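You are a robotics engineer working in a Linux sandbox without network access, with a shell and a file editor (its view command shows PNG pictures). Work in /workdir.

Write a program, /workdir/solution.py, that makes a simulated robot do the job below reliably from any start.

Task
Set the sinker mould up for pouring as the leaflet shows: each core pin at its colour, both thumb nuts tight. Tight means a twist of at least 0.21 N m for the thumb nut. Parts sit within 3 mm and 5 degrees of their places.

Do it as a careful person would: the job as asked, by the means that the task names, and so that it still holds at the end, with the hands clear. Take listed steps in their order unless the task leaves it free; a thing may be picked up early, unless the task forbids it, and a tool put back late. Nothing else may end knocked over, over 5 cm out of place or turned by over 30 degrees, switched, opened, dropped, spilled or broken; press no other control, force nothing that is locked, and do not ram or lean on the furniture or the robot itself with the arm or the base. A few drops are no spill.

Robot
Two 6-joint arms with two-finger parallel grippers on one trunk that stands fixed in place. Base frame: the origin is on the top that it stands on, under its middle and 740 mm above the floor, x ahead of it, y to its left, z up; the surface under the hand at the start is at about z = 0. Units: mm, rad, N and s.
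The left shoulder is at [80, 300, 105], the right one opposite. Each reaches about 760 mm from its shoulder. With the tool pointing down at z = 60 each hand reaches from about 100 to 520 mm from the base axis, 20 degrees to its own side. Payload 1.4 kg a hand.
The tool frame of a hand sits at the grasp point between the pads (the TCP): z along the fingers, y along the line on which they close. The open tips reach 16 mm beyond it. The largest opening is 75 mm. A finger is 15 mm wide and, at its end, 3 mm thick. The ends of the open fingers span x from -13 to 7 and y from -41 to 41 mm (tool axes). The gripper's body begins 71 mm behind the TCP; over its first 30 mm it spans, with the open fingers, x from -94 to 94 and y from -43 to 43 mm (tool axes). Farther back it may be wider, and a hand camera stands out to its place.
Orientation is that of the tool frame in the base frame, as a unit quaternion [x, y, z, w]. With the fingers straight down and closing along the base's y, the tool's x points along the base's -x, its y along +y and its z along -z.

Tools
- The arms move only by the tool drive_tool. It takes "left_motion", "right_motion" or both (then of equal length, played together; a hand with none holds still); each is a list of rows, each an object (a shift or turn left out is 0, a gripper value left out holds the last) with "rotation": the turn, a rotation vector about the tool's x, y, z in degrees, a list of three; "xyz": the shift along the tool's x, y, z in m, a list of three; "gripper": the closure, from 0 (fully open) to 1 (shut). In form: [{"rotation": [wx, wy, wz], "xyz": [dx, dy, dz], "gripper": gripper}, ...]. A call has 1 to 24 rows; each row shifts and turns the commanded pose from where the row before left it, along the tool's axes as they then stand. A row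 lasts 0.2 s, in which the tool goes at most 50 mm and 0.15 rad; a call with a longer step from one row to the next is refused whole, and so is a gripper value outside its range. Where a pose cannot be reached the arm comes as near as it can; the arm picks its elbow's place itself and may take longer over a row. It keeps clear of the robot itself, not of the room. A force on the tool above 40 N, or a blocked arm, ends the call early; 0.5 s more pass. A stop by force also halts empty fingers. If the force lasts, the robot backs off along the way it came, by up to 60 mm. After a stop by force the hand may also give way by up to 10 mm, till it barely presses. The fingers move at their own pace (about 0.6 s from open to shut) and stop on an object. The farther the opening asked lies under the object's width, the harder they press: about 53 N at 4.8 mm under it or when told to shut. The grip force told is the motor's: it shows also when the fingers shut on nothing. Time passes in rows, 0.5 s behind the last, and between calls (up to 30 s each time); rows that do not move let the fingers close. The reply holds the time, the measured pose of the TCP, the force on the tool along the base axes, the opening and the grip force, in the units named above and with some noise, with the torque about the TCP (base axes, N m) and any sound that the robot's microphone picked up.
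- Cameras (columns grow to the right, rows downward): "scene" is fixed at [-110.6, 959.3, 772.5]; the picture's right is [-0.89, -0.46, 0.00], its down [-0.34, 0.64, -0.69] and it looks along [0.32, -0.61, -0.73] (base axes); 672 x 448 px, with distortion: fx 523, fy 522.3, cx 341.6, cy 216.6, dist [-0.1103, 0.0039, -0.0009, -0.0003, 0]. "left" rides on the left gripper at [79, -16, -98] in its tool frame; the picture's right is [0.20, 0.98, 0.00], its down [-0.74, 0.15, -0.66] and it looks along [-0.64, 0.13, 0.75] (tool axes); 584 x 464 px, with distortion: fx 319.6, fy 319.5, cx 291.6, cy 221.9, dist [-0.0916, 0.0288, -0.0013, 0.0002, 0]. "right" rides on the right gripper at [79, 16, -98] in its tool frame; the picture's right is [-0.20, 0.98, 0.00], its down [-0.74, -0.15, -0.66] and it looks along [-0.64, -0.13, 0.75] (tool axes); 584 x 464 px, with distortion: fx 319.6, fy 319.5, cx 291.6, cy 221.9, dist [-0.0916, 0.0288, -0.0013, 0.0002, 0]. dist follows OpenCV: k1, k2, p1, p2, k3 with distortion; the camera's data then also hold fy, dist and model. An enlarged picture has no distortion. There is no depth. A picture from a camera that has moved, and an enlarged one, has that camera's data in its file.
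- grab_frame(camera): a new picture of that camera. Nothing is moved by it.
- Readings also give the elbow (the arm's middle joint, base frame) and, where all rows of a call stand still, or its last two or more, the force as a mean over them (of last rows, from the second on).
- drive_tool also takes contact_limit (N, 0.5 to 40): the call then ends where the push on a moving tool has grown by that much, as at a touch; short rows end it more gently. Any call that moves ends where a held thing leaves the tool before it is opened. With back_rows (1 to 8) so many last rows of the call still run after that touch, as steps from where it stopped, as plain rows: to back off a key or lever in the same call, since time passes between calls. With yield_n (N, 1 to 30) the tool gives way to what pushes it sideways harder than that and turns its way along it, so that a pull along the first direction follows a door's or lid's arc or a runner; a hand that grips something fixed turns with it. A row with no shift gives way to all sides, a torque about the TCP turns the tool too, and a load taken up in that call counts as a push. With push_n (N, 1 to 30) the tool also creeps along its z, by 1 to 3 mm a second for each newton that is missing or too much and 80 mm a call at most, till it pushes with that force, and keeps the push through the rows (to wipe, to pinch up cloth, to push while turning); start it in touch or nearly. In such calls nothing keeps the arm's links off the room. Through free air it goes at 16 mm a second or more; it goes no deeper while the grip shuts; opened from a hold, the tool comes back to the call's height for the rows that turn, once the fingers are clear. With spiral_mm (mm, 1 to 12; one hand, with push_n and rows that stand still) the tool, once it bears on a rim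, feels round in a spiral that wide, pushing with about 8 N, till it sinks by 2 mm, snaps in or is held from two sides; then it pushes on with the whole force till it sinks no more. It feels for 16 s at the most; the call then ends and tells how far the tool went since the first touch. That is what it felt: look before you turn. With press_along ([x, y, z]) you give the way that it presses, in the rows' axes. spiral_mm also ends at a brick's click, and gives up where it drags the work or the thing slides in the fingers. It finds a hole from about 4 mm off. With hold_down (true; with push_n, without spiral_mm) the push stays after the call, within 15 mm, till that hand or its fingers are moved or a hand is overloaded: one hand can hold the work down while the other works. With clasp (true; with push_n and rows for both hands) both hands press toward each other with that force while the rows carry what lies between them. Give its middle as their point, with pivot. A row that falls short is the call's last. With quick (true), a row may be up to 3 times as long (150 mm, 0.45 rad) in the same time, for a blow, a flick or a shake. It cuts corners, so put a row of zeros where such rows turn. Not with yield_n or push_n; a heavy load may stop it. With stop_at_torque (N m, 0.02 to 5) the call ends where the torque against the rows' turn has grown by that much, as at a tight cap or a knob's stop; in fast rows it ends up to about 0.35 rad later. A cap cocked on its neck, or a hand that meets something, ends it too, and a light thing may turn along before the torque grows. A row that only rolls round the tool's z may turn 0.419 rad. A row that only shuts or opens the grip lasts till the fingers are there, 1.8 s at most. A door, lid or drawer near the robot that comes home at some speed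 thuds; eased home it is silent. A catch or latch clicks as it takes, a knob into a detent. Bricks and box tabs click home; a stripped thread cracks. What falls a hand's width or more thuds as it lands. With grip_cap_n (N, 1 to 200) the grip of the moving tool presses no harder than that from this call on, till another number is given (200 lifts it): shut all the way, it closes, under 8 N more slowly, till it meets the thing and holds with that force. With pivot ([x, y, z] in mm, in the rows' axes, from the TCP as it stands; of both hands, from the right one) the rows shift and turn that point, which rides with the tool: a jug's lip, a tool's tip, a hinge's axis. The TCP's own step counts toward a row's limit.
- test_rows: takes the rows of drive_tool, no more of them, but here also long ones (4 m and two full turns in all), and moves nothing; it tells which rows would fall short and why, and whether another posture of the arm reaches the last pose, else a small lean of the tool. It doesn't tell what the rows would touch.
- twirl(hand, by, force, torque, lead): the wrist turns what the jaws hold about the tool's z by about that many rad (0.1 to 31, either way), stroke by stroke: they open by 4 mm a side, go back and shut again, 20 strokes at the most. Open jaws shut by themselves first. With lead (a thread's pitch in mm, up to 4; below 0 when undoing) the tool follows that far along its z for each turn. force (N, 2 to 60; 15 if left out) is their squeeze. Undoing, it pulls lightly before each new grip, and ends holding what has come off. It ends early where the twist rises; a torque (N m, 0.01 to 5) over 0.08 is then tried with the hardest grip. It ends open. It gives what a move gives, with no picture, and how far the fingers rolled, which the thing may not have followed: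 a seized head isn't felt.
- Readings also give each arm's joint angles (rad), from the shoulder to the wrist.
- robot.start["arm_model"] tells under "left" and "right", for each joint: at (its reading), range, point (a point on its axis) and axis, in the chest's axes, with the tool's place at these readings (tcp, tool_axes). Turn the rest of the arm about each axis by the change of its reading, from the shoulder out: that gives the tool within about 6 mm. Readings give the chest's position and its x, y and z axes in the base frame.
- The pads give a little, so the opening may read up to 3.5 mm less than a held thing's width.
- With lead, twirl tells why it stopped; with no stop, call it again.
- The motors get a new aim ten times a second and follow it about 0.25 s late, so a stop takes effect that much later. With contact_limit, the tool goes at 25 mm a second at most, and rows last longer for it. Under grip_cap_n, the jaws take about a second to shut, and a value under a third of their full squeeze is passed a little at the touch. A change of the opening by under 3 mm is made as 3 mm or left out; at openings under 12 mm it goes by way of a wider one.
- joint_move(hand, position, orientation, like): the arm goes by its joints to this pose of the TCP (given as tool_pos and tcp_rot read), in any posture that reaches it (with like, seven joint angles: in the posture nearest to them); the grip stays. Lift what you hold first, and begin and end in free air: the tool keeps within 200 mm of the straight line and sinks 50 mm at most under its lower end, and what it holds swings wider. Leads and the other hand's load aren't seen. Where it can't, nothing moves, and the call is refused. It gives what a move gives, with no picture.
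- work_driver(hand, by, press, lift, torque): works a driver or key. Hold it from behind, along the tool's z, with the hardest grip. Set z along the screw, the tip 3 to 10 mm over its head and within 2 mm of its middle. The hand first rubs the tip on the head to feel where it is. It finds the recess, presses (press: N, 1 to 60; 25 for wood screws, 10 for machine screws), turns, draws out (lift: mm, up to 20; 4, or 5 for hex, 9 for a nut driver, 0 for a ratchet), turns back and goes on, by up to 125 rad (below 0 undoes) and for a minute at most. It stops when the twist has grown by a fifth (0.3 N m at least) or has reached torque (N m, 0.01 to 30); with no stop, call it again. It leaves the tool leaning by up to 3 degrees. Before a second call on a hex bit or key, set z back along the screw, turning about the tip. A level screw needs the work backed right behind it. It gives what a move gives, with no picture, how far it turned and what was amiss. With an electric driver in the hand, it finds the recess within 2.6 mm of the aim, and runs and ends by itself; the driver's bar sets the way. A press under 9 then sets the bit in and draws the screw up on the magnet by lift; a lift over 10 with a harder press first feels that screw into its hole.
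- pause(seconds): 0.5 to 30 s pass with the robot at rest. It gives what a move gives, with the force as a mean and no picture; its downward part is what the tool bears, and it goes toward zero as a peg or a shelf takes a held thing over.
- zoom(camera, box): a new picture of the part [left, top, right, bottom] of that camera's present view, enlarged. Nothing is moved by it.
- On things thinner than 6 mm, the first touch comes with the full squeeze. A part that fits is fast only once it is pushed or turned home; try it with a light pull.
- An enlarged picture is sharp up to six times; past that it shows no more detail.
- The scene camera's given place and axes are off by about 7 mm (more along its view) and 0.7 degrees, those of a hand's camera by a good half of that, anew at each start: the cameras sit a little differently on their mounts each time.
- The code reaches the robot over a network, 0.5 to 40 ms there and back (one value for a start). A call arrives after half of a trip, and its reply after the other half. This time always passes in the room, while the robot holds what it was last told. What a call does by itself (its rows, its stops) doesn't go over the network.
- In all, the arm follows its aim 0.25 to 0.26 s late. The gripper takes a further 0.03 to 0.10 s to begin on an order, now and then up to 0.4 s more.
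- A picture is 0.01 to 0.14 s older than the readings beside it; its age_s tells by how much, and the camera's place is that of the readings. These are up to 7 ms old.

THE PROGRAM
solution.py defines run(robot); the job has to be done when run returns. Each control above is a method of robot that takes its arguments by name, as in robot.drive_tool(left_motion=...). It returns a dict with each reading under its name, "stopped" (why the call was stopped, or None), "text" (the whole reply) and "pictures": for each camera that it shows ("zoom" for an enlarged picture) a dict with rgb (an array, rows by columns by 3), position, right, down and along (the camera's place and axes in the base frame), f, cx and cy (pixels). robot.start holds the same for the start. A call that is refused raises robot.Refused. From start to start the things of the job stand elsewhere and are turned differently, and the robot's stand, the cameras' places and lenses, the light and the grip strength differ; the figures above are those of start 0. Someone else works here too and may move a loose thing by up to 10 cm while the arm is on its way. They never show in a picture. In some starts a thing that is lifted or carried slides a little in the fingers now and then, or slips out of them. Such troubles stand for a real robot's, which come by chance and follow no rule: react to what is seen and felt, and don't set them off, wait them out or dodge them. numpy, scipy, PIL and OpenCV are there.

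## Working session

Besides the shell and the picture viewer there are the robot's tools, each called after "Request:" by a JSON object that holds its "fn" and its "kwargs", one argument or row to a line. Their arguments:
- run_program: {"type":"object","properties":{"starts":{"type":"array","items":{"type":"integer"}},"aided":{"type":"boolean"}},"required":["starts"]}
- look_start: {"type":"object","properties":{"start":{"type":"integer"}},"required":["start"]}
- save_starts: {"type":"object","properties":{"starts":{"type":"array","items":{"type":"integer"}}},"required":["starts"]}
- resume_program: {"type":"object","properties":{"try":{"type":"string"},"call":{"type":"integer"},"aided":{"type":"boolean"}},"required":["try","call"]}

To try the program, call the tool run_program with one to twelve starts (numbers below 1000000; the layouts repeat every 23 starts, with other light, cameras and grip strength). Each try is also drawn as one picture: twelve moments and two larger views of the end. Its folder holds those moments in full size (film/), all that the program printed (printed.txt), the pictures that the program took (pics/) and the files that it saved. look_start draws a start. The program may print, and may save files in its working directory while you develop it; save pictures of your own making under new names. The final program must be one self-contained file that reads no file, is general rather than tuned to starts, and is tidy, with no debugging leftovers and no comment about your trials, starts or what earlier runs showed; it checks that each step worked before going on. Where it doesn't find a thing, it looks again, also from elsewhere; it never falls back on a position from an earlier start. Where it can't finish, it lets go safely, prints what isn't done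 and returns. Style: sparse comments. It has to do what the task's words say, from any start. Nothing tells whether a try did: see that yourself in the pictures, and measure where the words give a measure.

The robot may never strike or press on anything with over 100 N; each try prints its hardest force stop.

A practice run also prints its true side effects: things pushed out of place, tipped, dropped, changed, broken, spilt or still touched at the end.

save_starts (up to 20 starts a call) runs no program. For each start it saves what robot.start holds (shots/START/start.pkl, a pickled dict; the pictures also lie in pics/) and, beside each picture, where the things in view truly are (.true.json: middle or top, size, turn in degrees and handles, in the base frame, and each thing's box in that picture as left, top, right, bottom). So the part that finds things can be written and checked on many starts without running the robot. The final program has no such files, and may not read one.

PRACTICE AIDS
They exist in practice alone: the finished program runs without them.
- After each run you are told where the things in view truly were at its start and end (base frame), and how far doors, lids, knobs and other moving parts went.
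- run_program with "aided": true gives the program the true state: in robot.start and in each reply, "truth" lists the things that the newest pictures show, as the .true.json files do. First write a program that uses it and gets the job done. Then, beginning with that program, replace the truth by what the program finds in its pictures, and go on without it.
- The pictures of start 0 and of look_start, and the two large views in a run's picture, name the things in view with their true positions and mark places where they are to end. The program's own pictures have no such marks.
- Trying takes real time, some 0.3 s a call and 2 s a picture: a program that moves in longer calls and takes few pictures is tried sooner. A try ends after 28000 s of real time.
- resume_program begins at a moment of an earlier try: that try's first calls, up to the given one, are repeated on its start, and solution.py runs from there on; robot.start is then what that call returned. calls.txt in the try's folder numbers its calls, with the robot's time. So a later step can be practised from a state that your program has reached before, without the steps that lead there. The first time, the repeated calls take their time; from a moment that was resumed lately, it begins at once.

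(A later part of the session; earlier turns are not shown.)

```bash
cd /workdir && cat src/50_eyes* src/60_plan*
```

```text
# ---------------------------------------------------------------- looking

SPOTS = GRID[20:86:2, ::2].reshape(-1, 3)  # where parts are looked for
MOULD_SPAN = np.array([(x, y, z) for x in (-85, 0, 85) for y, z in ((-72, 8), (27, 26))], float)


class Eyes:
    def __init__(self, robot, rig):
        self.robot, self.rig = robot, rig
        self.lenses = robot.start['pictures']
        self.woods = {camera: [] for camera in self.lenses}
        for camera, picture in self.lenses.items():
            self.note_wood(self.view(camera, picture))

    def note_wood(self, view):
        uv = view.project(SPOTS[abs(SPOTS[:, 1]) < 550])
        uv = uv[view.shows(uv)]
        woods = self.woods[view.camera]
        if len(uv) > 60:
            shade = shades(sample(view.rgb, uv))
            woods.append(np.median(shade[shade[:, 1] < np.percentile(shade[:, 1], 15) + 0.12], 0))
        view.wood = np.median(woods, 0)

    def view(self, camera, picture):
        q = self.rig.arms[camera].q if camera in SIDES else None
        view = View(picture, self.rig.camera(camera, q), camera, q)
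        if self.woods[camera]:
            view.wood = np.median(self.woods[camera], 0)
        for arm in self.rig.arms.values():
            frames, own = arm.frames(arm.q), arm.name == camera
            for body in hand_bodies(arm.width, own):
                view.hide(apply(frames[-1], body), 1.5 if own else 12)
            for link, balls in LINK_BALLS.items():
                view.hide(apply(frames[link], balls[:, :3]), balls[0, 3])
        view.hide(POLE[:, :3], 25)
        return view

    def wide(self, camera):
        view = self.view(camera, self.robot.grab_frame(camera=camera)['pictures'][camera])
        self.note_wood(view)
        return view

    def finder(self, camera):
        """The camera's present field of view, without taking a picture."""
        return self.view(camera, self.lenses[camera])

    def zoom(self, finder, middle, times):
        size = np.ceil(finder.size / np.clip(times, 1.05, 6))
        corner = np.round(np.clip(middle - size / 2, 0, finder.size - size))
        reply = self.robot.zoom(camera=finder.camera, box=[int(v) for v in (*corner, *corner + size)])
        return self.view(finder.camera, reply['pictures']['zoom'])

    def close(self, camera, points, margin):
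        """An enlarged view of these points and a margin round them."""
        finder = self.finder(camera)
        uv, rim = finder.project(points), margin * finder.scale(points.mean(0))
        low, high = (np.clip(v, 0, finder.size) for v in (uv.min(0) - rim, uv.max(0) + rim))
        return self.zoom(finder, (low + high) / 2, (finder.size / (high - low + 1)).min())

    def tiles(self, wide, weights):
        """Enlarged views that cover the weighted spots, the likeliest first."""
        weights = weights * wide.sees(SPOTS)
        if not weights.any():
            return
        times = np.clip(1.8 / np.average(wide.scale(SPOTS), weights=weights), 1.5, 6)
        half, uv = wide.size / times / 2, wide.project(SPOTS)
        ticks = [np.linspace(h, s - h, int(np.ceil((times - 1) / step)) + 1)
                 for h, s, step in zip(half, wide.size, (0.85, 0.8))]
        tiles = [(weights[np.all(abs(uv - middle) < 0.85 * half, 1)].sum(), middle) for middle in product(*ticks)]
        for gain, middle in sorted(tiles, reverse=True):
            if gain > 0.015 * weights.sum():
                yield self.zoom(wide, np.array(middle), times)


def lookouts(arm):
    """Postures from which the hand's camera looks down on the table."""
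    low, high = [-2., -0.8, 0.5, 0.7, 0.55, -1.95], [2., 0.9, 2.4, 1.48, 2.59, 1.95]
    postures = np.random.default_rng(0).uniform(low, high, (8000, 6))
    postures[::2, 3] = high[3]
    return [q for q in postures if 110 < arm.tool(q)[2, 3] < 380
            and arm.camera(q)[2, :3] @ (0, -0.3, 0.95) < -0.68]


class Scout:
    """Moves the arms through free air, calibrates them and finds things."""

    def __init__(self, robot):
        self.robot = robot
        self.rig, self.world = Rig(robot), World()
        self.eyes = Eyes(robot, self.rig)
        self.arms = list(self.rig.arms.values())
        self.lookouts = {arm: lookouts(arm) for arm in self.arms}
        self.feet = {arm: Thing('foot', arm.base) for arm in self.arms}
        self.world.things += self.feet.values()
        self.ready = []
        self.mould = None

    @property
    def shut(self):
        return any(top.placed for top in self.world.named('top'))

    def other(self, arm):
        return self.arms[arm is self.arms[0]]

    def room(self, arm, skip=(), slack=0.):
        return Room(self.world, arm, self.other(arm), skip, slack)

    def margin(self, arm):
        return 18 if arm in self.ready else 32

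    def go(self, arm, q, width=None, slack=0.):
        path = route(self.room(arm, slack=slack), q, max(arm.width, width or 0), self.margin(arm))
        if path is None:
            raise Trouble('no clear way')
        if arm.drift > 200:
            arm.jump(raised(arm, arm.q, arm.tool()[2, 3] + 8))
        arm.follow(path, 0.5 if arm.load else 0.75, width)
        if abs(arm.q - q).max() > 0.12:
            arm.drift = np.inf
            raise Trouble('the arm fell short')

    def go_to_best(self, arm, gain):
        """Goes to the lookout whose view gains most; tells whether there was one."""
        finder, room, rated = self.eyes.finder(arm.name), self.room(arm), []
        for q in self.lookouts[arm]:
            finder.T, finder.q = arm.camera(q), q
            way = abs(q - arm.q).max()
            rated.append((gain(finder) * (way > 0.15) / (1 + 0.12 * way), q))
        rated = sorted((r for r in rated if r[0] > 0), key=lambda r: -r[0])
        clear = (q for _, q in rated if room.at(q, arm.width) > self.margin(arm))
        for q in islice(clear, 5):
            with suppress(Trouble):
                self.go(arm, q)
                return True
        return False

    def rest(self, arm):
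        """Folds an arm up out of the way."""
        for swing in (-1., -0.5, 0., 0.2):
            q = np.r_[swing, FOLDED[1:]]
            if abs(arm.q - q).max() < 0.12:
                return
            if swing > 0 or self.room(arm).at(q, arm.width) > self.margin(arm):
                with suppress(Trouble):
                    self.go(arm, q)
                    return

    def hide_things(self, view, things, margin=2.):
        view = view.copy()
        for thing in things:
            for box in thing.kind.solids:
                view.hide(apply(thing.T, hull(box)), margin)
        return view

    def see_mould(self, view, least=0.55):
        """The mould as it lies in this view; or None."""
        doubt = 2 * self.rig.doubt(view.camera, view.q, self.mould.at)
        reach, turn = 2.5 * np.sqrt(np.linalg.eigvalsh(doubt[:3, :3])[2]), 2 * np.sqrt(doubt[5, 5])
        view = self.hide_things(view, [t for t in self.world.named(*PARTS) if t.name != 'top' or not t.placed])
        seen = locate(view, 'mould', self.mould.T, doubt, max(reach, 4),
                      np.arange(-(turn // 0.025), turn / 0.025) * 0.025, shut_mould if self.shut else open_mould)
        return seen if seen.score > least else None

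    def sight(self, view, seen):
        if seen:
            self.rig.sight(view, seen)
            self.mould.T = self.rig.mould
            for arm, foot in self.feet.items():
                foot.T = arm.base

    def find_mould(self):
        cameras = ['scene']
        for y, arm in product((250, 50, 400, 150, 0), self.arms):
            for camera in cameras:
                found = find_large(self.eyes.wide(camera), 'mould', SPOTS)
                if found and found.score > 0.47:
                    view = self.eyes.close(camera, apply(found.T, MOULD_SPAN), 50)
                    found = locate(view, 'mould', found.T, spread(20, 20, 0.05, 0.1), 10, (-0.03, 0, 0.03))
                    if found.score > 0.6:
                        self.mould = Thing('mould', found.T, placed=True)
                        self.world.things.append(self.mould)
                        self.sight(view, found)
                        return
            spots = SPOTS[norm(SPOTS - (280, y * arm.side, 0)) < 170]
            self.go_to_best(arm, lambda finder: finder.sees(spots).mean() ** 4)
            cameras = [arm.name, 'scene']
        raise Trouble('the mould is not to be seen')

    def calibrate(self, arm):
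        """Looks at the mould from the postures that tell most about the arm's errors."""
        def gain(finder):
            if not finder.sees(apply(self.mould.T, MOULD_SPAN)).all() or any(
                    abs(finder.q - q).max() < 0.35 for q in visited):
                return 0
            blur = spread(0.3, 0.3, 0.002, 0.001) * (norm(finder.eye - self.mould.at) / 250) ** 4
            H, noise = self.rig.influence(arm.name, finder.q, self.mould.at)
            return np.linalg.slogdet(np.eye(6) + np.linalg.solve(noise + blur, H @ self.rig.cov @ H.T))[1]

        visited = []
        for _ in range(16):
            if self.rig.count(arm.name) >= 7:
                self.ready += [arm] * (arm not in self.ready)
                return
            if not self.rig.count('scene') or not visited:
                self.map(self.scene())
            self.rest(self.other(arm))
            if not self.go_to_best(arm, gain):
                unknown = GRID[(self.world.height > 100) & (norm(GRID - self.mould.at) < 400)][::5]
                self.go_to_best(arm, lambda finder: finder.sees(unknown[unknown[:, 0] < 420]).sum())
            view = self.eyes.wide(arm.name)
            seen = self.see_mould(view)
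            if seen and all(abs(arm.q - q).max() > 0.2 for q in visited):
                close = self.eyes.close(arm.name, apply(seen.T, MOULD_SPAN), 30)
                self.sight(close, self.see_mould(close))
                view.T = arm.camera()
            if self.rig.count(arm.name):
                self.map(view)
            visited.append(arm.q)
        raise Trouble(f'the {arm.name} hand does not see the mould')

    def scene(self):
        """A view from the fixed camera, once that has seen the mould; or None."""
        if not self.rig.count('scene'):
            view = self.eyes.close('scene', apply(self.mould.T, MOULD_SPAN), 60)
            seen = self.see_mould(view)
            if not seen:
                return None
            self.sight(view, seen)
        return self.eyes.wide('scene')

    def unmasked(self, view, name):
        """The view without the things that could be taken for one of that name."""
        view = self.hide_things(view, self.world.named(*{'top', 'stand', 'foot'} - {name}))
        if name in ('top', *BOARDS):
            return self.hide_things(view, self.world.named(*{'mould', 'peg board'} - {name}), 0)
        _, block, _, *posts = self.mould.kind.solids
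        for box in (block, *posts):
            view.hide(apply(self.mould.T, hull(box)), 1)
        return self.hide_things(view, [thing for thing in self.world.named(*PARTS) if thing.placed])

    def examine(self, camera, guess, reach):
        """A close look at a loose part; gives it as seen, resting on what is under it."""
        name, kind = guess.name, guess.kind
        view = self.eyes.close(camera, guess.span, reach + 8)
        poses, turns, tilt = [guess.T], (0.,), 0.006
        if name in COLOURS:
            axis = unit(guess.T[:3, 2] * (1, 1, 0))
            poses = [lying(way * axis + slope * UP, guess.at) for way in (1, -1) for slope in (-0.12, 0.02, 0.16)]
            tilt = 0.08
        elif name == 'top':
            poses.append(guess.T @ pose(rz(np.pi)))
        if name == 'top' or not guess.upright:
            turns = np.arange(-0.12, 0.13, 0.02)
        seen = max((locate(view, name, T, spread(15, 6, tilt, 0.2), reach, turns) for T in poses),
                   key=lambda thing: thing.score)
        rest = kind.rest if seen.upright else kind.width / 2 + 15 * abs(seen.T[2, 2])
        drop = min((seen.at[2] - rest - z for z in self.world.levels(seen.at, guess)), key=abs)
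        if abs(drop) < 2 + 8 / view.scale(seen.at) + 2 * np.sqrt(seen.cov[2, 2]) or seen.at[2] < rest:
            spot = view.at_height(view.project(seen.at), seen.at[2] - drop)
            seen = locate(view, name, pose(seen.T[:3, :3], spot), spread(5, 0.05, tilt, 0.05), 1)
        seen.score *= looks_right(view, name, seen.T)
        return seen

    def rivals(self, found):
        if found.name in BOARDS:
            return [t for t in self.world.named(*BOARDS) if norm(t.at - found.at) < 80]
        return [t for t in self.world.named(*PARTS)
                if norm((t.at - found.at)[:2]) < (22 if t.name == found.name else 14)]

    def note(self, found):
        """Takes a find for a loose thing, unless a better one is in its place."""
        rivals = self.rivals(found)
        if found.score > found.kind.plain and not any(t.placed or t.score > found.score for t in rivals):
            self.world.things = [t for t in self.world.things if t not in rivals] + [found]
            for spare in self.world.loose(found.name)[found.kind.count + (found.name in ROUND):]:
                self.world.things.remove(spare)

    def map(self, view):
        """Notes the large things in a wide view, and the free room."""
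        if view is None:
            return
        for name in ('top', *BOARDS):
            if not any(t.placed or t.score > 0.78 for t in self.world.named(name)):
                found = find_large(self.unmasked(view, name), name, SPOTS)
                if found and found.score > found.kind.plain:
                    spot = view.at_height(view.project(found.at), found.kind.rest)
                    self.note(Thing(name, pose(rz(heading(found.T[:, 0])), spot), found.score))
        self.world.carve(view)

    def scan(self, view):
        for found in sorted(find_small(self.unmasked(view, ''), SPOTS), key=lambda t: -t.score):
            known = any(t.placed or t.score > min(0.7, found.score - 0.1) for t in self.rivals(found))
            supported = len(self.world.levels(found.at)) > 1 or on_table(view, found.name, found.T)
            if found.score > found.kind.plain and supported and view.steep(found.at) and not known:
                self.note(self.examine(view.camera, found, 5))

    def found(self, *names):
        return all(sum(t.placed or t.score > 0.6 for t in self.world.named(name)) >= KINDS[name].count
                   for name in names)

    def search(self, weights, names, looks):
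        """Looks the weighted spots over from one place after another till these things are found."""
        weights = weights.copy()
        for turn in range(looks):
            arm = self.ready[turn % len(self.ready)]
            self.rest(self.other(arm))
            if turn % 3 == 1:
                view = self.scene()
            else:
                likely = weights > 0.02 * weights.max()
                self.go_to_best(arm, lambda finder: weights[likely] @ finder.sees(SPOTS[likely]))
                view = self.eyes.wide(arm.name)
            if view:
                self.map(view)
                for tile in self.eyes.tiles(view, weights):
                    self.scan(tile)
                    if self.found(*names):
                        break
                self.world.carve(view)
                weights[view.sees(SPOTS)] *= 0.2
            if self.found(*names):
                return


# ---------------------------------------------------------------- choosing a grasp

SPINS = np.arange(24) * np.pi / 12


@dataclass
class Plan:
    cost: float = np.inf
    room: Room = None
    hold: np.ndarray = None
    pick: np.ndarray = None  # the tool's pose at the thing
    stop: np.ndarray = None  # where the thing is put down on its way, if it has to be


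def holds(name):
    """The poses in the tool frame in which a kind of thing can be held."""
    kind = KINDS[name]
    tilts, turns = np.radians([0, -10, 10, -20, 20, -30, 30]), [0]
    if name in COLOURS:
        tilts = np.r_[tilts + np.pi / 2, tilts - np.pi / 2]
    elif name == 'dowel':
        tilts = np.r_[tilts, np.radians([-50, 50, -55, 55, -60, 60, -70, 70, 90])]
    elif name == 'top':
        turns = [0, np.pi]
    return [shift(0, 0, TIP - kind.bite) @ pose(DOWN @ ry(tilt) @ rz(turn)) @ shift(0, 0, -kind.hold)
            for tilt in tilts for turn in turns]


def alike(name, T):
    """The poses in which a thing looks as it does in T."""
    if name == 'top':
        return [T]
    ends = [T, T @ pose(rx(np.pi))] if name == 'dowel' and abs(T[2, 2]) < 0.5 else [T]
    return [end @ pose(rz(spin)) for end in ends for spin in SPINS]


def opening(name):
    return min(OPEN, KINDS[name].width + 18)


def above(arm, T, lift):
    """Joint angles for the pose T lifted, leaning where the wrist must."""
    for share in (1, 0.5, 0):
        q = arm.joints(shift(0, 0, lift * share) @ T)
        if q is not None:
            return raised(arm, q, T[2, 3] + lift)
    raise Trouble('out of reach')


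def strain(arm, tool):
    lean = angle(tool[:3, 2], -UP)
    q = arm.joints(tool) if lean < 1.1 and abs(tool[2, 1]) < 0.55 else None
    if q is None:
        return np.inf
    tight = np.maximum(0, 0.2 - np.minimum(q - JOINT_LOW, JOINT_HIGH - q)) @ (9, 9, 9, 3, 9, 9)
    wrist = apply(inv(arm.foot) @ tool, np.negative(HAND))
    return (5 * lean ** 2 + 2 * lean + tight + 4 * max(0, 1.1 - q[2]) + max(0, 150 - norm(wrist[:2])) / 40
            + 0.1 * abs(q[5]) + 0.1 * abs(q[5] - arm.q[5]))


def crowding(room, tool, width):
    cost = 0.
    for lift, wider, least, liked in ((0, 0, 0.2, 2), (1, 7, -9, 3), (10, 0, 2, 12), (45, 0, 4, 20)):
        gap = room.at(above(room.arm, tool, lift), width + wider)
        if gap < least:
            return np.inf
        cost += 2 * min(1, max(0, 1 - gap / liked))
    return cost


def best_tool(room, name, T, hold, width, limit=np.inf, shunned=()):
    """The cost and the pose of the best way to have the tool at a thing in T."""
    def repeats(tool):
        return sum(norm(between(tool, bad) * np.repeat([1, 60], 3)) < 25 for bad in shunned)

    tools = [S @ inv(hold) for S in alike(name, T)]
    rated = [(strain(room.arm, tool), tool) for tool in tools if tool[2, 2] < -0.4]
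    best = None
    for cost, tool in sorted(rated, key=lambda r: r[0]):
        if cost >= limit:
            break
        cost += crowding(room, tool, width) + 3 * repeats(tool)
        if cost < limit:
            limit, best = cost, tool
    return (np.inf, None) if best is None else (limit, best)


class Planner:
    """Chooses arm and grasp for taking a thing to its goal, by way of the table where it must."""

    def __init__(self, scout, thing, goal, slack, shunned):
        self.world, self.thing, self.name, self.shunned = scout.world, thing, thing.name, shunned
        self.ways = []
        for arm in scout.arms:
            room = scout.room(arm, [thing], slack)
            for hold in holds(self.name):
                fits = self.name != 'nut' or hold[2, 2] < -0.999
                cost = best_tool(room, self.name, goal, hold, thing.kind.width + 8)[0] if fits else np.inf
                cost += strain(arm, self.at_entry(room, goal, hold)) / 2 if cost < np.inf else 0
                self.ways.append((room, hold, 0. if arm in scout.ready else 2., cost))
        self.halfway = (thing.at + goal[:3, 3]) / 2

    def at_entry(self, room, goal, hold):
        start = shift(0, 0, self.thing.kind.catches[0] + 8) @ goal
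        return min((T @ inv(hold) for T in alike(self.name, start)), key=lambda tool: strain(room.arm, tool))

    def direct(self, T, limit=np.inf):
        best = Plan(limit)
        for room, hold, toll, onward in sorted(self.ways, key=lambda way: way[3]):
            if toll + onward < best.cost:
                cost, tool = best_tool(room, self.name, T, hold, opening(self.name),
                                       best.cost - toll - onward, self.shunned)
                if tool is not None:
                    best = Plan(cost + toll + onward, room, hold, tool)
        return best

    def by_stop(self, limit):
        best = Plan(limit)
        picks = [(*best_tool(room, self.name, self.thing.T, hold, opening(self.name), shunned=self.shunned),
                  room, hold, toll + 6) for room, hold, toll, _ in self.ways]
        picks = sorted((p for p in picks if p[0] + p[4] < best.cost), key=lambda p: p[0] + p[4])[:6]
        found = 0
        for stop in free_places(self.world, self.ways[0][0], self.thing, self.halfway) if picks else ():
            onward = self.direct(stop, best.cost - picks[0][0] - picks[0][4])
            for cost, tool, room, hold, toll in picks if onward.room else ():
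                cost += toll + onward.cost + norm(stop[:3, 3] - self.halfway) / 150
                cost += best_tool(room, self.name, stop, hold, opening(self.name), best.cost - cost)[0]
                if cost < best.cost:
                    best = Plan(cost, room, hold, tool, stop)
            found += best.room is not None
            if found > 120:
                break
        return best


def free_places(world, room, thing, near):
    """Poses on bare table where a thing can be put down, the nearest first."""
    roomy = ((ndimage.distance_transform_edt(world.bare & (world.height == 0), CELL) > 25)
             & (ndimage.distance_transform_edt(world.height < 100, CELL) > 60))
    spots = GRID[::3, ::3][roomy[::3, ::3]]
    balls = balls_of(thing.kind)
    for spot in spots[np.argsort(norm(spots - near))][:150]:
        if not thing.upright:
            places = [lying(rz(a)[:, 0], spot + UP * thing.kind.width / 2) for a in SPINS[::2]]
        else:
            places = [pose(rz(a), spot + UP * thing.kind.rest) for a in SPINS[::2 if thing.name == 'top' else 24]]
        yield from (T for T in places if room.around(carry(T, balls)) > 15)
```

```bash
cd /workdir && cat src/70_work* src/80_job*
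```

```text
# ---------------------------------------------------------------- handling parts

def pinch(arm):
    return np.array([0, 0, TIP - arm.load.kind.bite])


def toe(arm):
    """The point of the load that meets the mould, in the tool frame."""
    return apply(arm.hold, (0, 0, 30 if arm.load.name in COLOURS else -arm.load.kind.rest))


def holding(arm):
    return arm.load is not None and -4 < arm.width - arm.load.kind.width < 2


def pinched(thing, hold):
    """A part's pose in the tool frame once the pads have centred and squared it."""
    R, middle = hold[:3, :3], apply(hold, (0, 0, thing.kind.hold))
    if thing.name == 'top':
        R = rot(np.cross(R[:, 1], (0, np.sign(R[1, 1]), 0))) @ R
    else:
        R = rot(np.cross(R[:, 2], unit(R[:, 2] * (1, 0, 1)))) @ R
    return pose(R, middle * (1, 0, 1)) @ shift(0, 0, -thing.kind.hold)


class Carrier(Scout):
    """Finds, picks up, carries and puts down parts."""

    def __init__(self, robot):
        super().__init__(robot)
        self.shunned = []

    def work_area(self):
        return np.exp(-norm((SPOTS - apply(self.mould.T, (-50, -20, 0))) / (330, 380, 1)) ** 4)

    def lose(self, thing):
        """Forgets where a part was, and looks for it round there."""
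        self.world.things.remove(thing)
        self.search(np.exp(-(norm(SPOTS - thing.at * (1, 1, 0)) / 140) ** 4), [thing.name], 3)

    def look_for(self, name):
        self.search(self.work_area(), [name], 7)
        if not self.world.loose(name):
            for arm in self.arms:
                with suppress(Trouble):
                    self.calibrate(arm)
            self.search(self.work_area() ** 0.25, [name], 9)
        if not self.world.loose(name):
            raise Trouble(f'no {name} is to be seen')

    def choose(self, slots):
        """The easiest part to take to one of these places: the part, the place and the plan."""
        pairs = [(thing, slot) for slot in slots for thing in self.world.loose(slot.name)]
        pairs = [pair for pair in pairs if pair[0].score > 0.6] or pairs
        for slack in SLACKS:
            planners = [Planner(self, thing, self.mould.T @ slot.T, slack, self.shunned) for thing, slot in pairs]
            plans = [planner.direct(planner.thing.T) for planner in planners]
            for i, planner in enumerate(planners):
                least = min(plan.cost for plan in plans)
                if least > 9 and (plan := planner.by_stop(least)).room:
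                    plans[i] = plan
            plan, pair = min(zip(plans, pairs), key=lambda option: option[0].cost)
            if plan.room:
                return *pair, plan
        self.lose(pairs[0][0])
        raise Trouble(f'there is no way to take the {pairs[0][0].name}')

    def approach(self, slots):
        """Brings an open hand over a part for one of these places, and sees that it is there."""
        for _ in range(8):
            for name in {slot.name for slot in slots}:
                if not self.world.loose(name):
                    self.look_for(name)
            thing, slot, plan = self.choose(slots)
            arm = plan.room.arm
            if arm not in self.ready:
                self.calibrate(arm)
                continue
            self.rest(self.other(arm))
            self.shunned.append(plan.pick)
            self.go(arm, above(arm, plan.pick, 45), opening(thing.name), plan.room.slack)
            self.shunned.pop()
            if self.still_there(thing, plan, 20):
                arm.settle(shift(0, 0, 17) @ plan.pick, plan.hold[:3, 3], 1.2)
                if self.still_there(thing, plan, 6):
                    return thing, slot, plan
        raise Trouble(f'the {slots[0].name} is not where it was seen')

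    def still_there(self, thing, plan, reach):
        """Looks at the part under the hand and fits the plan to it; tells whether that still holds."""
        arm = plan.room.arm
        seen = self.examine(arm.name, thing, reach)
        if seen.score < seen.kind.plain:
            self.rise(arm, 30)
            self.lose(thing)
            return False
        thing.T, thing.score = seen.T, max(thing.score, seen.score)
        planned, width = plan.pick, opening(thing.name)
        plan.pick = min((T @ inv(plan.hold) for T in alike(thing.name, thing.T)),
                        key=lambda tool: rows_between(planned, tool))
        off = between(planned, plan.pick)
        return (norm(off[:3]) < reach and norm(off[3:]) < 0.3 and strain(arm, plan.pick) < np.inf
                and crowding(plan.room, plan.pick, width) < crowding(plan.room, planned, width) + 2)

    def rise(self, arm, lift):
        tool = arm.tool()
        arm.follow([above(arm, tool, z) for z in np.linspace(0, lift, 6)[1:]], 0.22)

    def pick(self, thing, plan):
        arm = plan.room.arm
        self.shunned.append(plan.pick)
        if arm.glide(plan.pick, (0, 0, TIP - thing.kind.bite), 0.1)[2] > 3:
            raise Trouble(f'the fingers do not get down to the {thing.name}')
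        arm.grip(0, grip_cap_n=7)
        arm.grip(0, grip_cap_n=200)
        arm.load, arm.hold = thing, pinched(thing, inv(arm.tool()) @ thing.T)
        self.see_load(arm, lifted=False)
        self.shunned.pop()
        self.rise(arm, 45)

    def see_load(self, arm, lifted=True):
        """Measures how the part sits in the fingers; once lifted, it may have slid."""
        thing, tool = arm.load, arm.tool()
        if not holding(arm):
            raise Trouble(f'the {thing.name} is not in the fingers')
        thing.T = tool @ arm.hold
        view = self.eyes.close(arm.name, thing.span, 10)
        ways = freedoms(tool @ shift(*pinch(arm)), thing.at)

        def look(play, reach):
            return locate(view, thing.name, thing.T, (ways * play) @ (ways * play).T, reach)
        seen = look((3, 1, 0.5, 0.008, 0.01, 0.012), 4)
        if lifted:
            slid = look((1.5, 0.3, 4, 0.008, 0.1, 0.012), 8)
            if norm(seen.at - thing.at) > 0.7 or slid.score > seen.score + 0.08:
                seen = slid
        if seen.score > 0.35:
            thing.T, arm.hold = seen.T, inv(tool) @ seen.T
        return seen

    def hover(self, arm, goal, lift):
        """Carries the load to over its goal; gives the goal turned as the hand holds it."""
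        thing = arm.load
        for slack in SLACKS:
            _, tool = best_tool(self.room(arm, slack=slack), thing.name, shift(0, 0, 2) @ goal, arm.hold,
                                thing.kind.width + 8)
            if tool is not None:
                self.go(arm, above(arm, tool, lift + 15), slack=slack)
                arm.follow([above(arm, tool, lift - 2)], 0.25)
                return shift(0, 0, -2) @ tool @ arm.hold
        raise Trouble(f'there is no way to set the {thing.name} down')

    def let_go(self, arm):
        thing, arm.load = arm.load, None
        thing.T = arm.tool() @ arm.hold
        arm.relax()
        arm.grip(thing.kind.width + 9)

    def lay_down(self, arm, place):
        thing = arm.load
        place = self.hover(arm, place, 15)
        self.see_load(arm)
        tool = place @ inv(arm.hold)
        arm.settle(shift(0, 0, 5) @ tool, arm.hold[:3, 3], 1.5)
        arm.glide(tool, arm.hold[:3, 3], 0.05, 0.015, 1.5)
        self.let_go(arm)
        thing.T = place
        self.rise(arm, 45)

    def fetch(self, slots):
        """Picks up a part in a grasp that can take it to one of these places."""
        for _ in range(4):
            thing, slot, plan = self.approach(slots)
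            self.pick(thing, plan)
            if plan.stop is None:
                return plan.room.arm, slot
            self.lay_down(plan.room.arm, plan.stop)
        raise Trouble(f'the {thing.name} cannot be brought round')

    def put_aside(self, arm):
        thing = arm.load
        self.rise(arm, max(10, 105 - arm.tool()[2, 3]))
        room = self.room(arm)
        for place in free_places(self.world, room, thing, arm.tool()[:3, 3]):
            if best_tool(room, thing.name, place, arm.hold, opening(thing.name), 9)[0] < 9:
                self.lay_down(arm, place)
                return

    def free_hands(self):
        """After a mishap: puts down what is held, and lifts the hands off the work."""
        for arm in self.arms * 3:
            with suppress(Trouble):
                if arm.drift == np.inf:
                    arm.regain()
                if holding(arm):
                    self.put_aside(arm)
                elif arm.load or arm.tool()[2, 3] < 100:
                    thing, arm.load = arm.load, None
                    arm.grip(min(OPEN, arm.width + 8))
                    self.rise(arm, max(10, 110 - arm.tool()[2, 3]))
                    if thing:
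                        thing.T = arm.tool() @ arm.hold
                        self.lose(thing)


# ---------------------------------------------------------------- the job

TAPS = np.array([0.6 * np.sqrt(i) * rz(2.4 * i)[:2, 0] for i in range(18)])
SHAFT = np.array([(0, 0, 22), (0, 0, 70)])
TIGHT = 0.36  # N m as read, of which the joints' friction takes up to 0.1


def in_groove(T, place):
    """Whether a pin at T, in the mould's frame, lies in its place."""
    off = apply(T, SHAFT) - apply(place, SHAFT)
    return np.all(abs(off) < (0.75, 1.5, 2))


def excess(T, slot):
    """How far a part at T, in the mould's frame, stands over its place."""
    return Thing(slot.name, T).span[:, 2].max() - slot.span[:, 2].max()


def seated(T, slot):
    if slot.name in COLOURS:
        return in_groove(T, slot.T)
    return excess(T, slot) < {'dowel': 1.4, 'top': 1.8, 'spacer': 3, 'nut': 2.2}[slot.name]


def leaflet(colours):
    """The places of each step's parts, in the mould's frame."""
    return {'dowels': [Thing('dowel', shift(*hole, 27)) for hole in HOLES],
            'core pins': [Thing(colour, lying((0, 1, 0), (x, -45, PARTING))) for colour, x in zip(colours, GROOVES)],
            'top half': [Thing('top', shift(0, 0, 34))],
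            'spacers': [Thing('spacer', shift(*stud, 47)) for stud in STUDS],
            'thumb nuts': [Thing('nut', shift(*stud, 59.5)) for stud in STUDS]}


class Job(Carrier):
    def __init__(self, robot):
        super().__init__(robot)
        self.steps = leaflet(COLOURS)

    def survey(self):
        for arm in self.arms:
            self.rest(arm)
        self.find_mould()
        self.calibrate(min(self.arms, key=lambda arm: norm(arm.foot[:3, 3] - apply(self.mould.T, (-60, 0, 0)))))
        self.search(self.work_area(), PARTS + BOARDS, 6)
        self.world.surveyed = True
        self.steps = leaflet(self.read_marks())

    def read_marks(self):
        """The colours of the marks, in the order of the grooves."""
        spots = [apply(self.mould.T, frame(x - 6, x + 6, -71, -68, 8.4, 2)[:, :3]) for x in GROOVES]
        arm = self.ready[0]
        for _ in range(6):
            view = self.hide_things(self.eyes.close(arm.name, np.vstack(spots), 40), self.world.named(*COLOURS))
            red, blue, _ = np.array([view.shade(points) for points in spots]).T
            order = list(np.argsort(blue))
            order[:2] = sorted(order[:2], key=lambda i: -red[i])
            if (all(view.sees(points).any() for points in spots) and red[order[0]] > red[order[1]] + 0.2
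                    and blue[order[2]] > blue[order[1]] + 0.6 and blue[order[1]] < 0.1):
                return [COLOURS[order.index(i)] for i in range(3)]
            self.rest(self.other(arm))
            self.go_to_best(arm, lambda finder: finder.sees(np.vstack(spots)).all()
                            * unit(finder.eye - spots[1][0]) @ self.mould.T[:3, :3] @ (0, -0.4, 1))
        raise Trouble('the colour marks cannot be read')

    def mould_here(self, arm):
        """The mould's pose by this arm's readings in its present posture."""
        if arm.load:
            arm.load.T = arm.tool() @ arm.hold
        view = self.eyes.wide(arm.name)
        seen = self.see_mould(view, 0.3)
        if seen and seen.score > 0.7 and not arm.load and not self.shut:
            self.sight(view, seen)
            return arm.camera() @ inv(view.T) @ seen.T
        return seen.T if seen else self.mould.T

    def line_up(self, arm, place, height):
        """Brings the load to that height over its place; gives the tool's pose at the place."""
        self.see_load(arm)
        for turn in range(3):
            tool = self.mould_here(arm) @ place @ inv(arm.hold)
            miss = apply(arm.tool(), toe(arm)) - apply(tool, toe(arm)) - height * UP
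            if turn and norm(miss * (1, 1, 0.3)) < 0.6:
                break
            arm.settle(shift(0, 0, height) @ tool, toe(arm), 0.6)
        return tool

    def pass_catch(self, arm, tool, height):
        """Lowers the load past that height; taps round the place where it catches."""
        for aside in TAPS:
            goal = shift(*aside, height - 4.5) @ tool
            if aside.any():
                arm.glide(shift(0, 0, 7) @ goal, toe(arm), 0.1)
            miss = arm.glide(goal, toe(arm), 0.08)
            if arm.load.name == 'dowel':
                miss = arm.press(goal, toe(arm), 9)
            if miss[2] < 2.2:
                return shift(*aside, 0) @ tool
        raise Trouble(f'the {arm.load.name} does not go in')

    def bed_pin(self, arm, tool, place):
        for _ in range(6):
            arm.glide(tool, toe(arm), 0.05, 0.015, press=1.5)
            self.see_load(arm)
            if in_groove(inv(self.mould_here(arm)) @ arm.load.T, place):
                return
            tool = self.line_up(arm, place, 4)

    def insert(self, arm, slot):
        name, catches = slot.name, slot.kind.catches
        place = inv(self.mould.T) @ self.hover(arm, self.mould.T @ slot.T, catches[0] + 12)
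        tool = self.line_up(arm, place, catches[0] + 3)
        if name in COLOURS:
            self.bed_pin(arm, tool, place)
            return
        for height in catches:
            tool = self.pass_catch(arm, tool, height)
        if name == 'nut':
            self.start_thread(arm, tool @ arm.hold)
        elif name == 'dowel':
            for force in (15, 22):
                arm.press(tool, toe(arm), force)
        elif not any(arm.press(tool, toe(arm), force)[2] < 3 for force in (5, 9)):
            raise Trouble(f'the {name} does not go down')

    def arc(self, arm, T, hold):
        """The longest run of postures that turn a nut at T clockwise."""
        room = self.room(arm, [t for t in self.world.named('nut', 'spacer') if norm(t.at - T[:3, 3]) < 40], 1)
        runs = [[]]
        for spin in np.arange(0, -11, -0.12):
            q = arm.joints(T @ pose(rz(spin)) @ inv(hold))
            if q is not None and abs(q[5]) < 1.9 and room.at(q, 48) > 10:
                runs[-1].append(q)
            else:
                runs.append([])
        arc = max(runs, key=len)
        if len(arc) < 4:
            raise Trouble('there is no room to turn the nut')
        return arc

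    def turn_to(self, arm, arc, index, pace):
        here = np.argmin([abs(q[5] - arm.q[5]) for q in arc])
        arm.follow([arc[i] for i in np.linspace(here, index, abs(here - index) + 1).round().astype(int)], pace)

    def start_thread(self, arm, T):
        self.turn_to(arm, self.arc(arm, shift(0, 0, 10) @ T, arm.hold), 0, 0.6)
        arm.grip(0, grip_cap_n=12)
        arm.follow(self.arc(arm, shift(0, 0, 7) @ T, arm.hold), 0.6, press=3)

    def set_in(self, arm, slot):
        """Inserts the load and lets it go. What has caught or fallen there is left for a look."""
        try:
            self.insert(arm, slot)
        except Trouble:
            arm.regain()
            off = between(self.mould.T @ slot.T, arm.tool() @ arm.hold)
            depth = slot.kind.catches[0] - off[2]
            caught = slot.name in ('dowel', 'nut') and depth > 3
            if norm(off[:2]) > 10 or depth < -8 or holding(arm) and not caught:
                raise
        self.let_go(arm)
        self.rise(arm, 45)

    def see_placed(self, arm, thing, slot):
        """Looks at a part that should be at its place; gives its pose in the mould's frame."""
        mould = self.mould_here(arm)
        if slot.name in COLOURS:
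            expected, doubt, turns = mould @ slot.T, spread(3, 0.6, 0.02, 0.05), (-0.06, -0.03, 0, 0.03, 0.06)
        else:
            expected, doubt, turns = mould @ shift(0, 0, 2) @ slot.T, spread(0.4, 5, 0.005, 0.005), (0,)
        view = self.eyes.close(arm.name, Thing(slot.name, expected).span, 14)
        seen = locate(view, slot.name, expected, doubt, 7, turns, dowel_head if slot.name == 'dowel' else None)
        T = inv(mould) @ seen.T
        self.dev = seen.score, between(slot.T, T)
        if seen.score < 0.45 or norm((T[:3, 3] - slot.at)[:2]) > 2.5 or excess(T, slot) < -2.5:
            raise Trouble(f'the {slot.name} is not at its place')
        thing.T = seen.T
        return T

    def look_over(self, arm, slots):
        """Goes to another posture from which the hand sees these places well."""
        points = apply(self.mould.T, np.vstack([slot.span for slot in slots]))
        self.go_to_best(arm, lambda finder: finder.sees(points).all() * finder.scale(points).min()
                        * finder.sees(apply(self.mould.T, MOULD_SPAN)).mean())

    def push_home(self, arm, thing, force):
        """Presses on a dowel's head with the shut fingertips."""
        end = np.array([1., 0, TIP])
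        head = shift(*apply(thing.T, (0, 0, 14)))
        _, tool = best_tool(self.room(arm, [thing], 1), 'dowel', head, pose(DOWN, end), 0)
        if tool is None:
            raise Trouble('there is no way to press on the dowel')
        self.go(arm, above(arm, tool, 30), 0, 1)
        arm.settle(shift(0, 0, 4) @ tool, end, 0.7)
        arm.glide(shift(0, 0, -2) @ tool, end, 0.05, 0.01)
        arm.press(shift(0, 0, -2) @ tool, end, force)
        self.rise(arm, 35)
        arm.grip(opening('dowel'))

    def stroke(self, arm, arc):
        """Turns a nut along the arc with a grip that can slip; tells whether it ran freely."""
        self.turn_to(arm, arc, 0, 0.9)
        arm.grip(0, grip_cap_n=16)
        ran = False
        with suppress(Trouble):
            arm.follow(arc, 0.7, press=1.5, stop_at_torque=0.12)
            arm.relax()
            ran = True
        arm.grip(opening('nut'))
        if arm.drift > 300:
            arm.regain()
        return ran

    def wring(self, arm, arc, hold):
        """Twists a nut with the full grip; tells whether it has become tight."""
        middle = len(arc) // 2
        self.turn_to(arm, arc, middle, 0.9)
        arm.settle(arm.tool(arc[middle]), hold[:3, 3], 1.)
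        arm.grip(0, grip_cap_n=10)
        arm.grip(0, grip_cap_n=200)
        arm.relax()
        start, twists = arm.tool(), [0.] * 4
        while np.mean(twists[-4:]) < TIGHT and len(twists) < 50 and between(start, arm.tool())[5] > -0.6:
            arm.wring(apply(start, hold[:3, 3]), np.clip(TIGHT + 0.07 - arm.twist, -0.1, 0.25))
            twists.append(arm.twist)
        arm.relax()
        arm.grip(opening('nut'))
        return np.mean(twists[-4:]) >= TIGHT

    def tighten(self, arm, thing, slot):
        """Runs a nut down its stud stroke by stroke, and twists it tight."""
        hold, T = holds('nut')[0], shift(*thing.at[:2], slot.at[2])
        near = min(self.arc(arm, T, hold), key=lambda q: abs(q[5] - arm.q[5]))
        self.go(arm, above(arm, arm.tool(near), 35), opening('nut'), 1)
        heights = [excess(self.see_placed(arm, thing, slot), slot)]
        arc = self.arc(arm, shift(*thing.at[:2], slot.at[2]), hold)
        arm.glide(arm.tool(min(arc, key=lambda q: abs(q[5] - arm.q[5]))), hold[:3, 3])
        low = heights[0] < 1.2
        for _ in range(200 // len(arc) * 4):
            if low and self.wring(arm, arc, hold):
                self.rise(arm, 45)
                return
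            ran = self.stroke(arm, arc)
            heights.append(excess(self.see_placed(arm, thing, slot), slot))
            low = heights[-1] < 2.2 and (not ran or heights[-2] - heights[-1] < 0.25)
        raise Trouble('the nut does not come tight')

    def finish(self, arm, thing, slot):
        """Sees that a part sits in its place; sends a dowel or a nut home."""
        there = False
        for force in (28, 34, 38, 44, 44):
            try:
                T, there = self.see_placed(arm, thing, slot), True
                if slot.name == 'nut':
                    self.tighten(arm, thing, slot)
                elif slot.name == 'dowel' and not seated(T, slot):
                    self.push_home(arm, thing, force)
                else:
                    return seated(T, slot)
                if seated(self.see_placed(arm, thing, slot), slot):
                    return True
            except Trouble:
                self.free_hands()
            self.look_over(arm, [slot])
        if there:
            raise Impasse(f'a {slot.name} does not go home')
        self.lose(thing)
        raise Trouble(f'the {slot.name} is not at its place')

    def check_pins(self):
        """Sees that no core pin has been pushed out of its groove."""
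        arm, slots = self.ready[0], self.steps['core pins']
        self.rest(self.other(arm))
        self.look_over(arm, slots)
        for slot in slots:
            pin = next(thing for thing in self.world.named(slot.name) if thing.placed)
            pin.placed = slot.placed = False
            self.confirm(arm, pin, slot)

    def confirm(self, arm, thing, slot):
        if not self.finish(arm, thing, slot):
            if slot.name == 'top':
                self.put_aside(self.fetch([slot])[0])
            raise Trouble(f'the {slot.name} does not sit right')
        thing.T, thing.placed, slot.placed = self.mould.T @ slot.T, True, True

    def install(self, slots):
        """Puts a part in one of these places."""
        if slots[0].name == 'top':
            self.check_pins()
        arm, slot = self.fetch(slots)
        thing = arm.load
        self.set_in(arm, slot)
        self.confirm(arm, thing, slot)

    def undone(self):
        return [step for step, slots in self.steps.items() if not all(slot.placed for slot in slots)]

    def assemble(self):
        mishaps = []
        while undone := self.undone():
            try:
                self.install([slot for slot in self.steps[undone[0]] if not slot.placed])
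            except Trouble as trouble:
                mishaps.append((undone[0], str(trouble)))
                if mishaps.count(mishaps[-1]) > 5 or len(mishaps) > 30:
                    raise
                self.free_hands()

    def work(self):
        try:
            self.survey()
            self.assemble()
            print('The mould is set up.')
        except (Trouble, Impasse) as reason:
            print(f'Not done: {", ".join(self.undone())} ({reason}).')
            self.free_hands()
        for arm in self.arms:
            self.rest(arm)


def run(robot):
    Job(robot).work()
```

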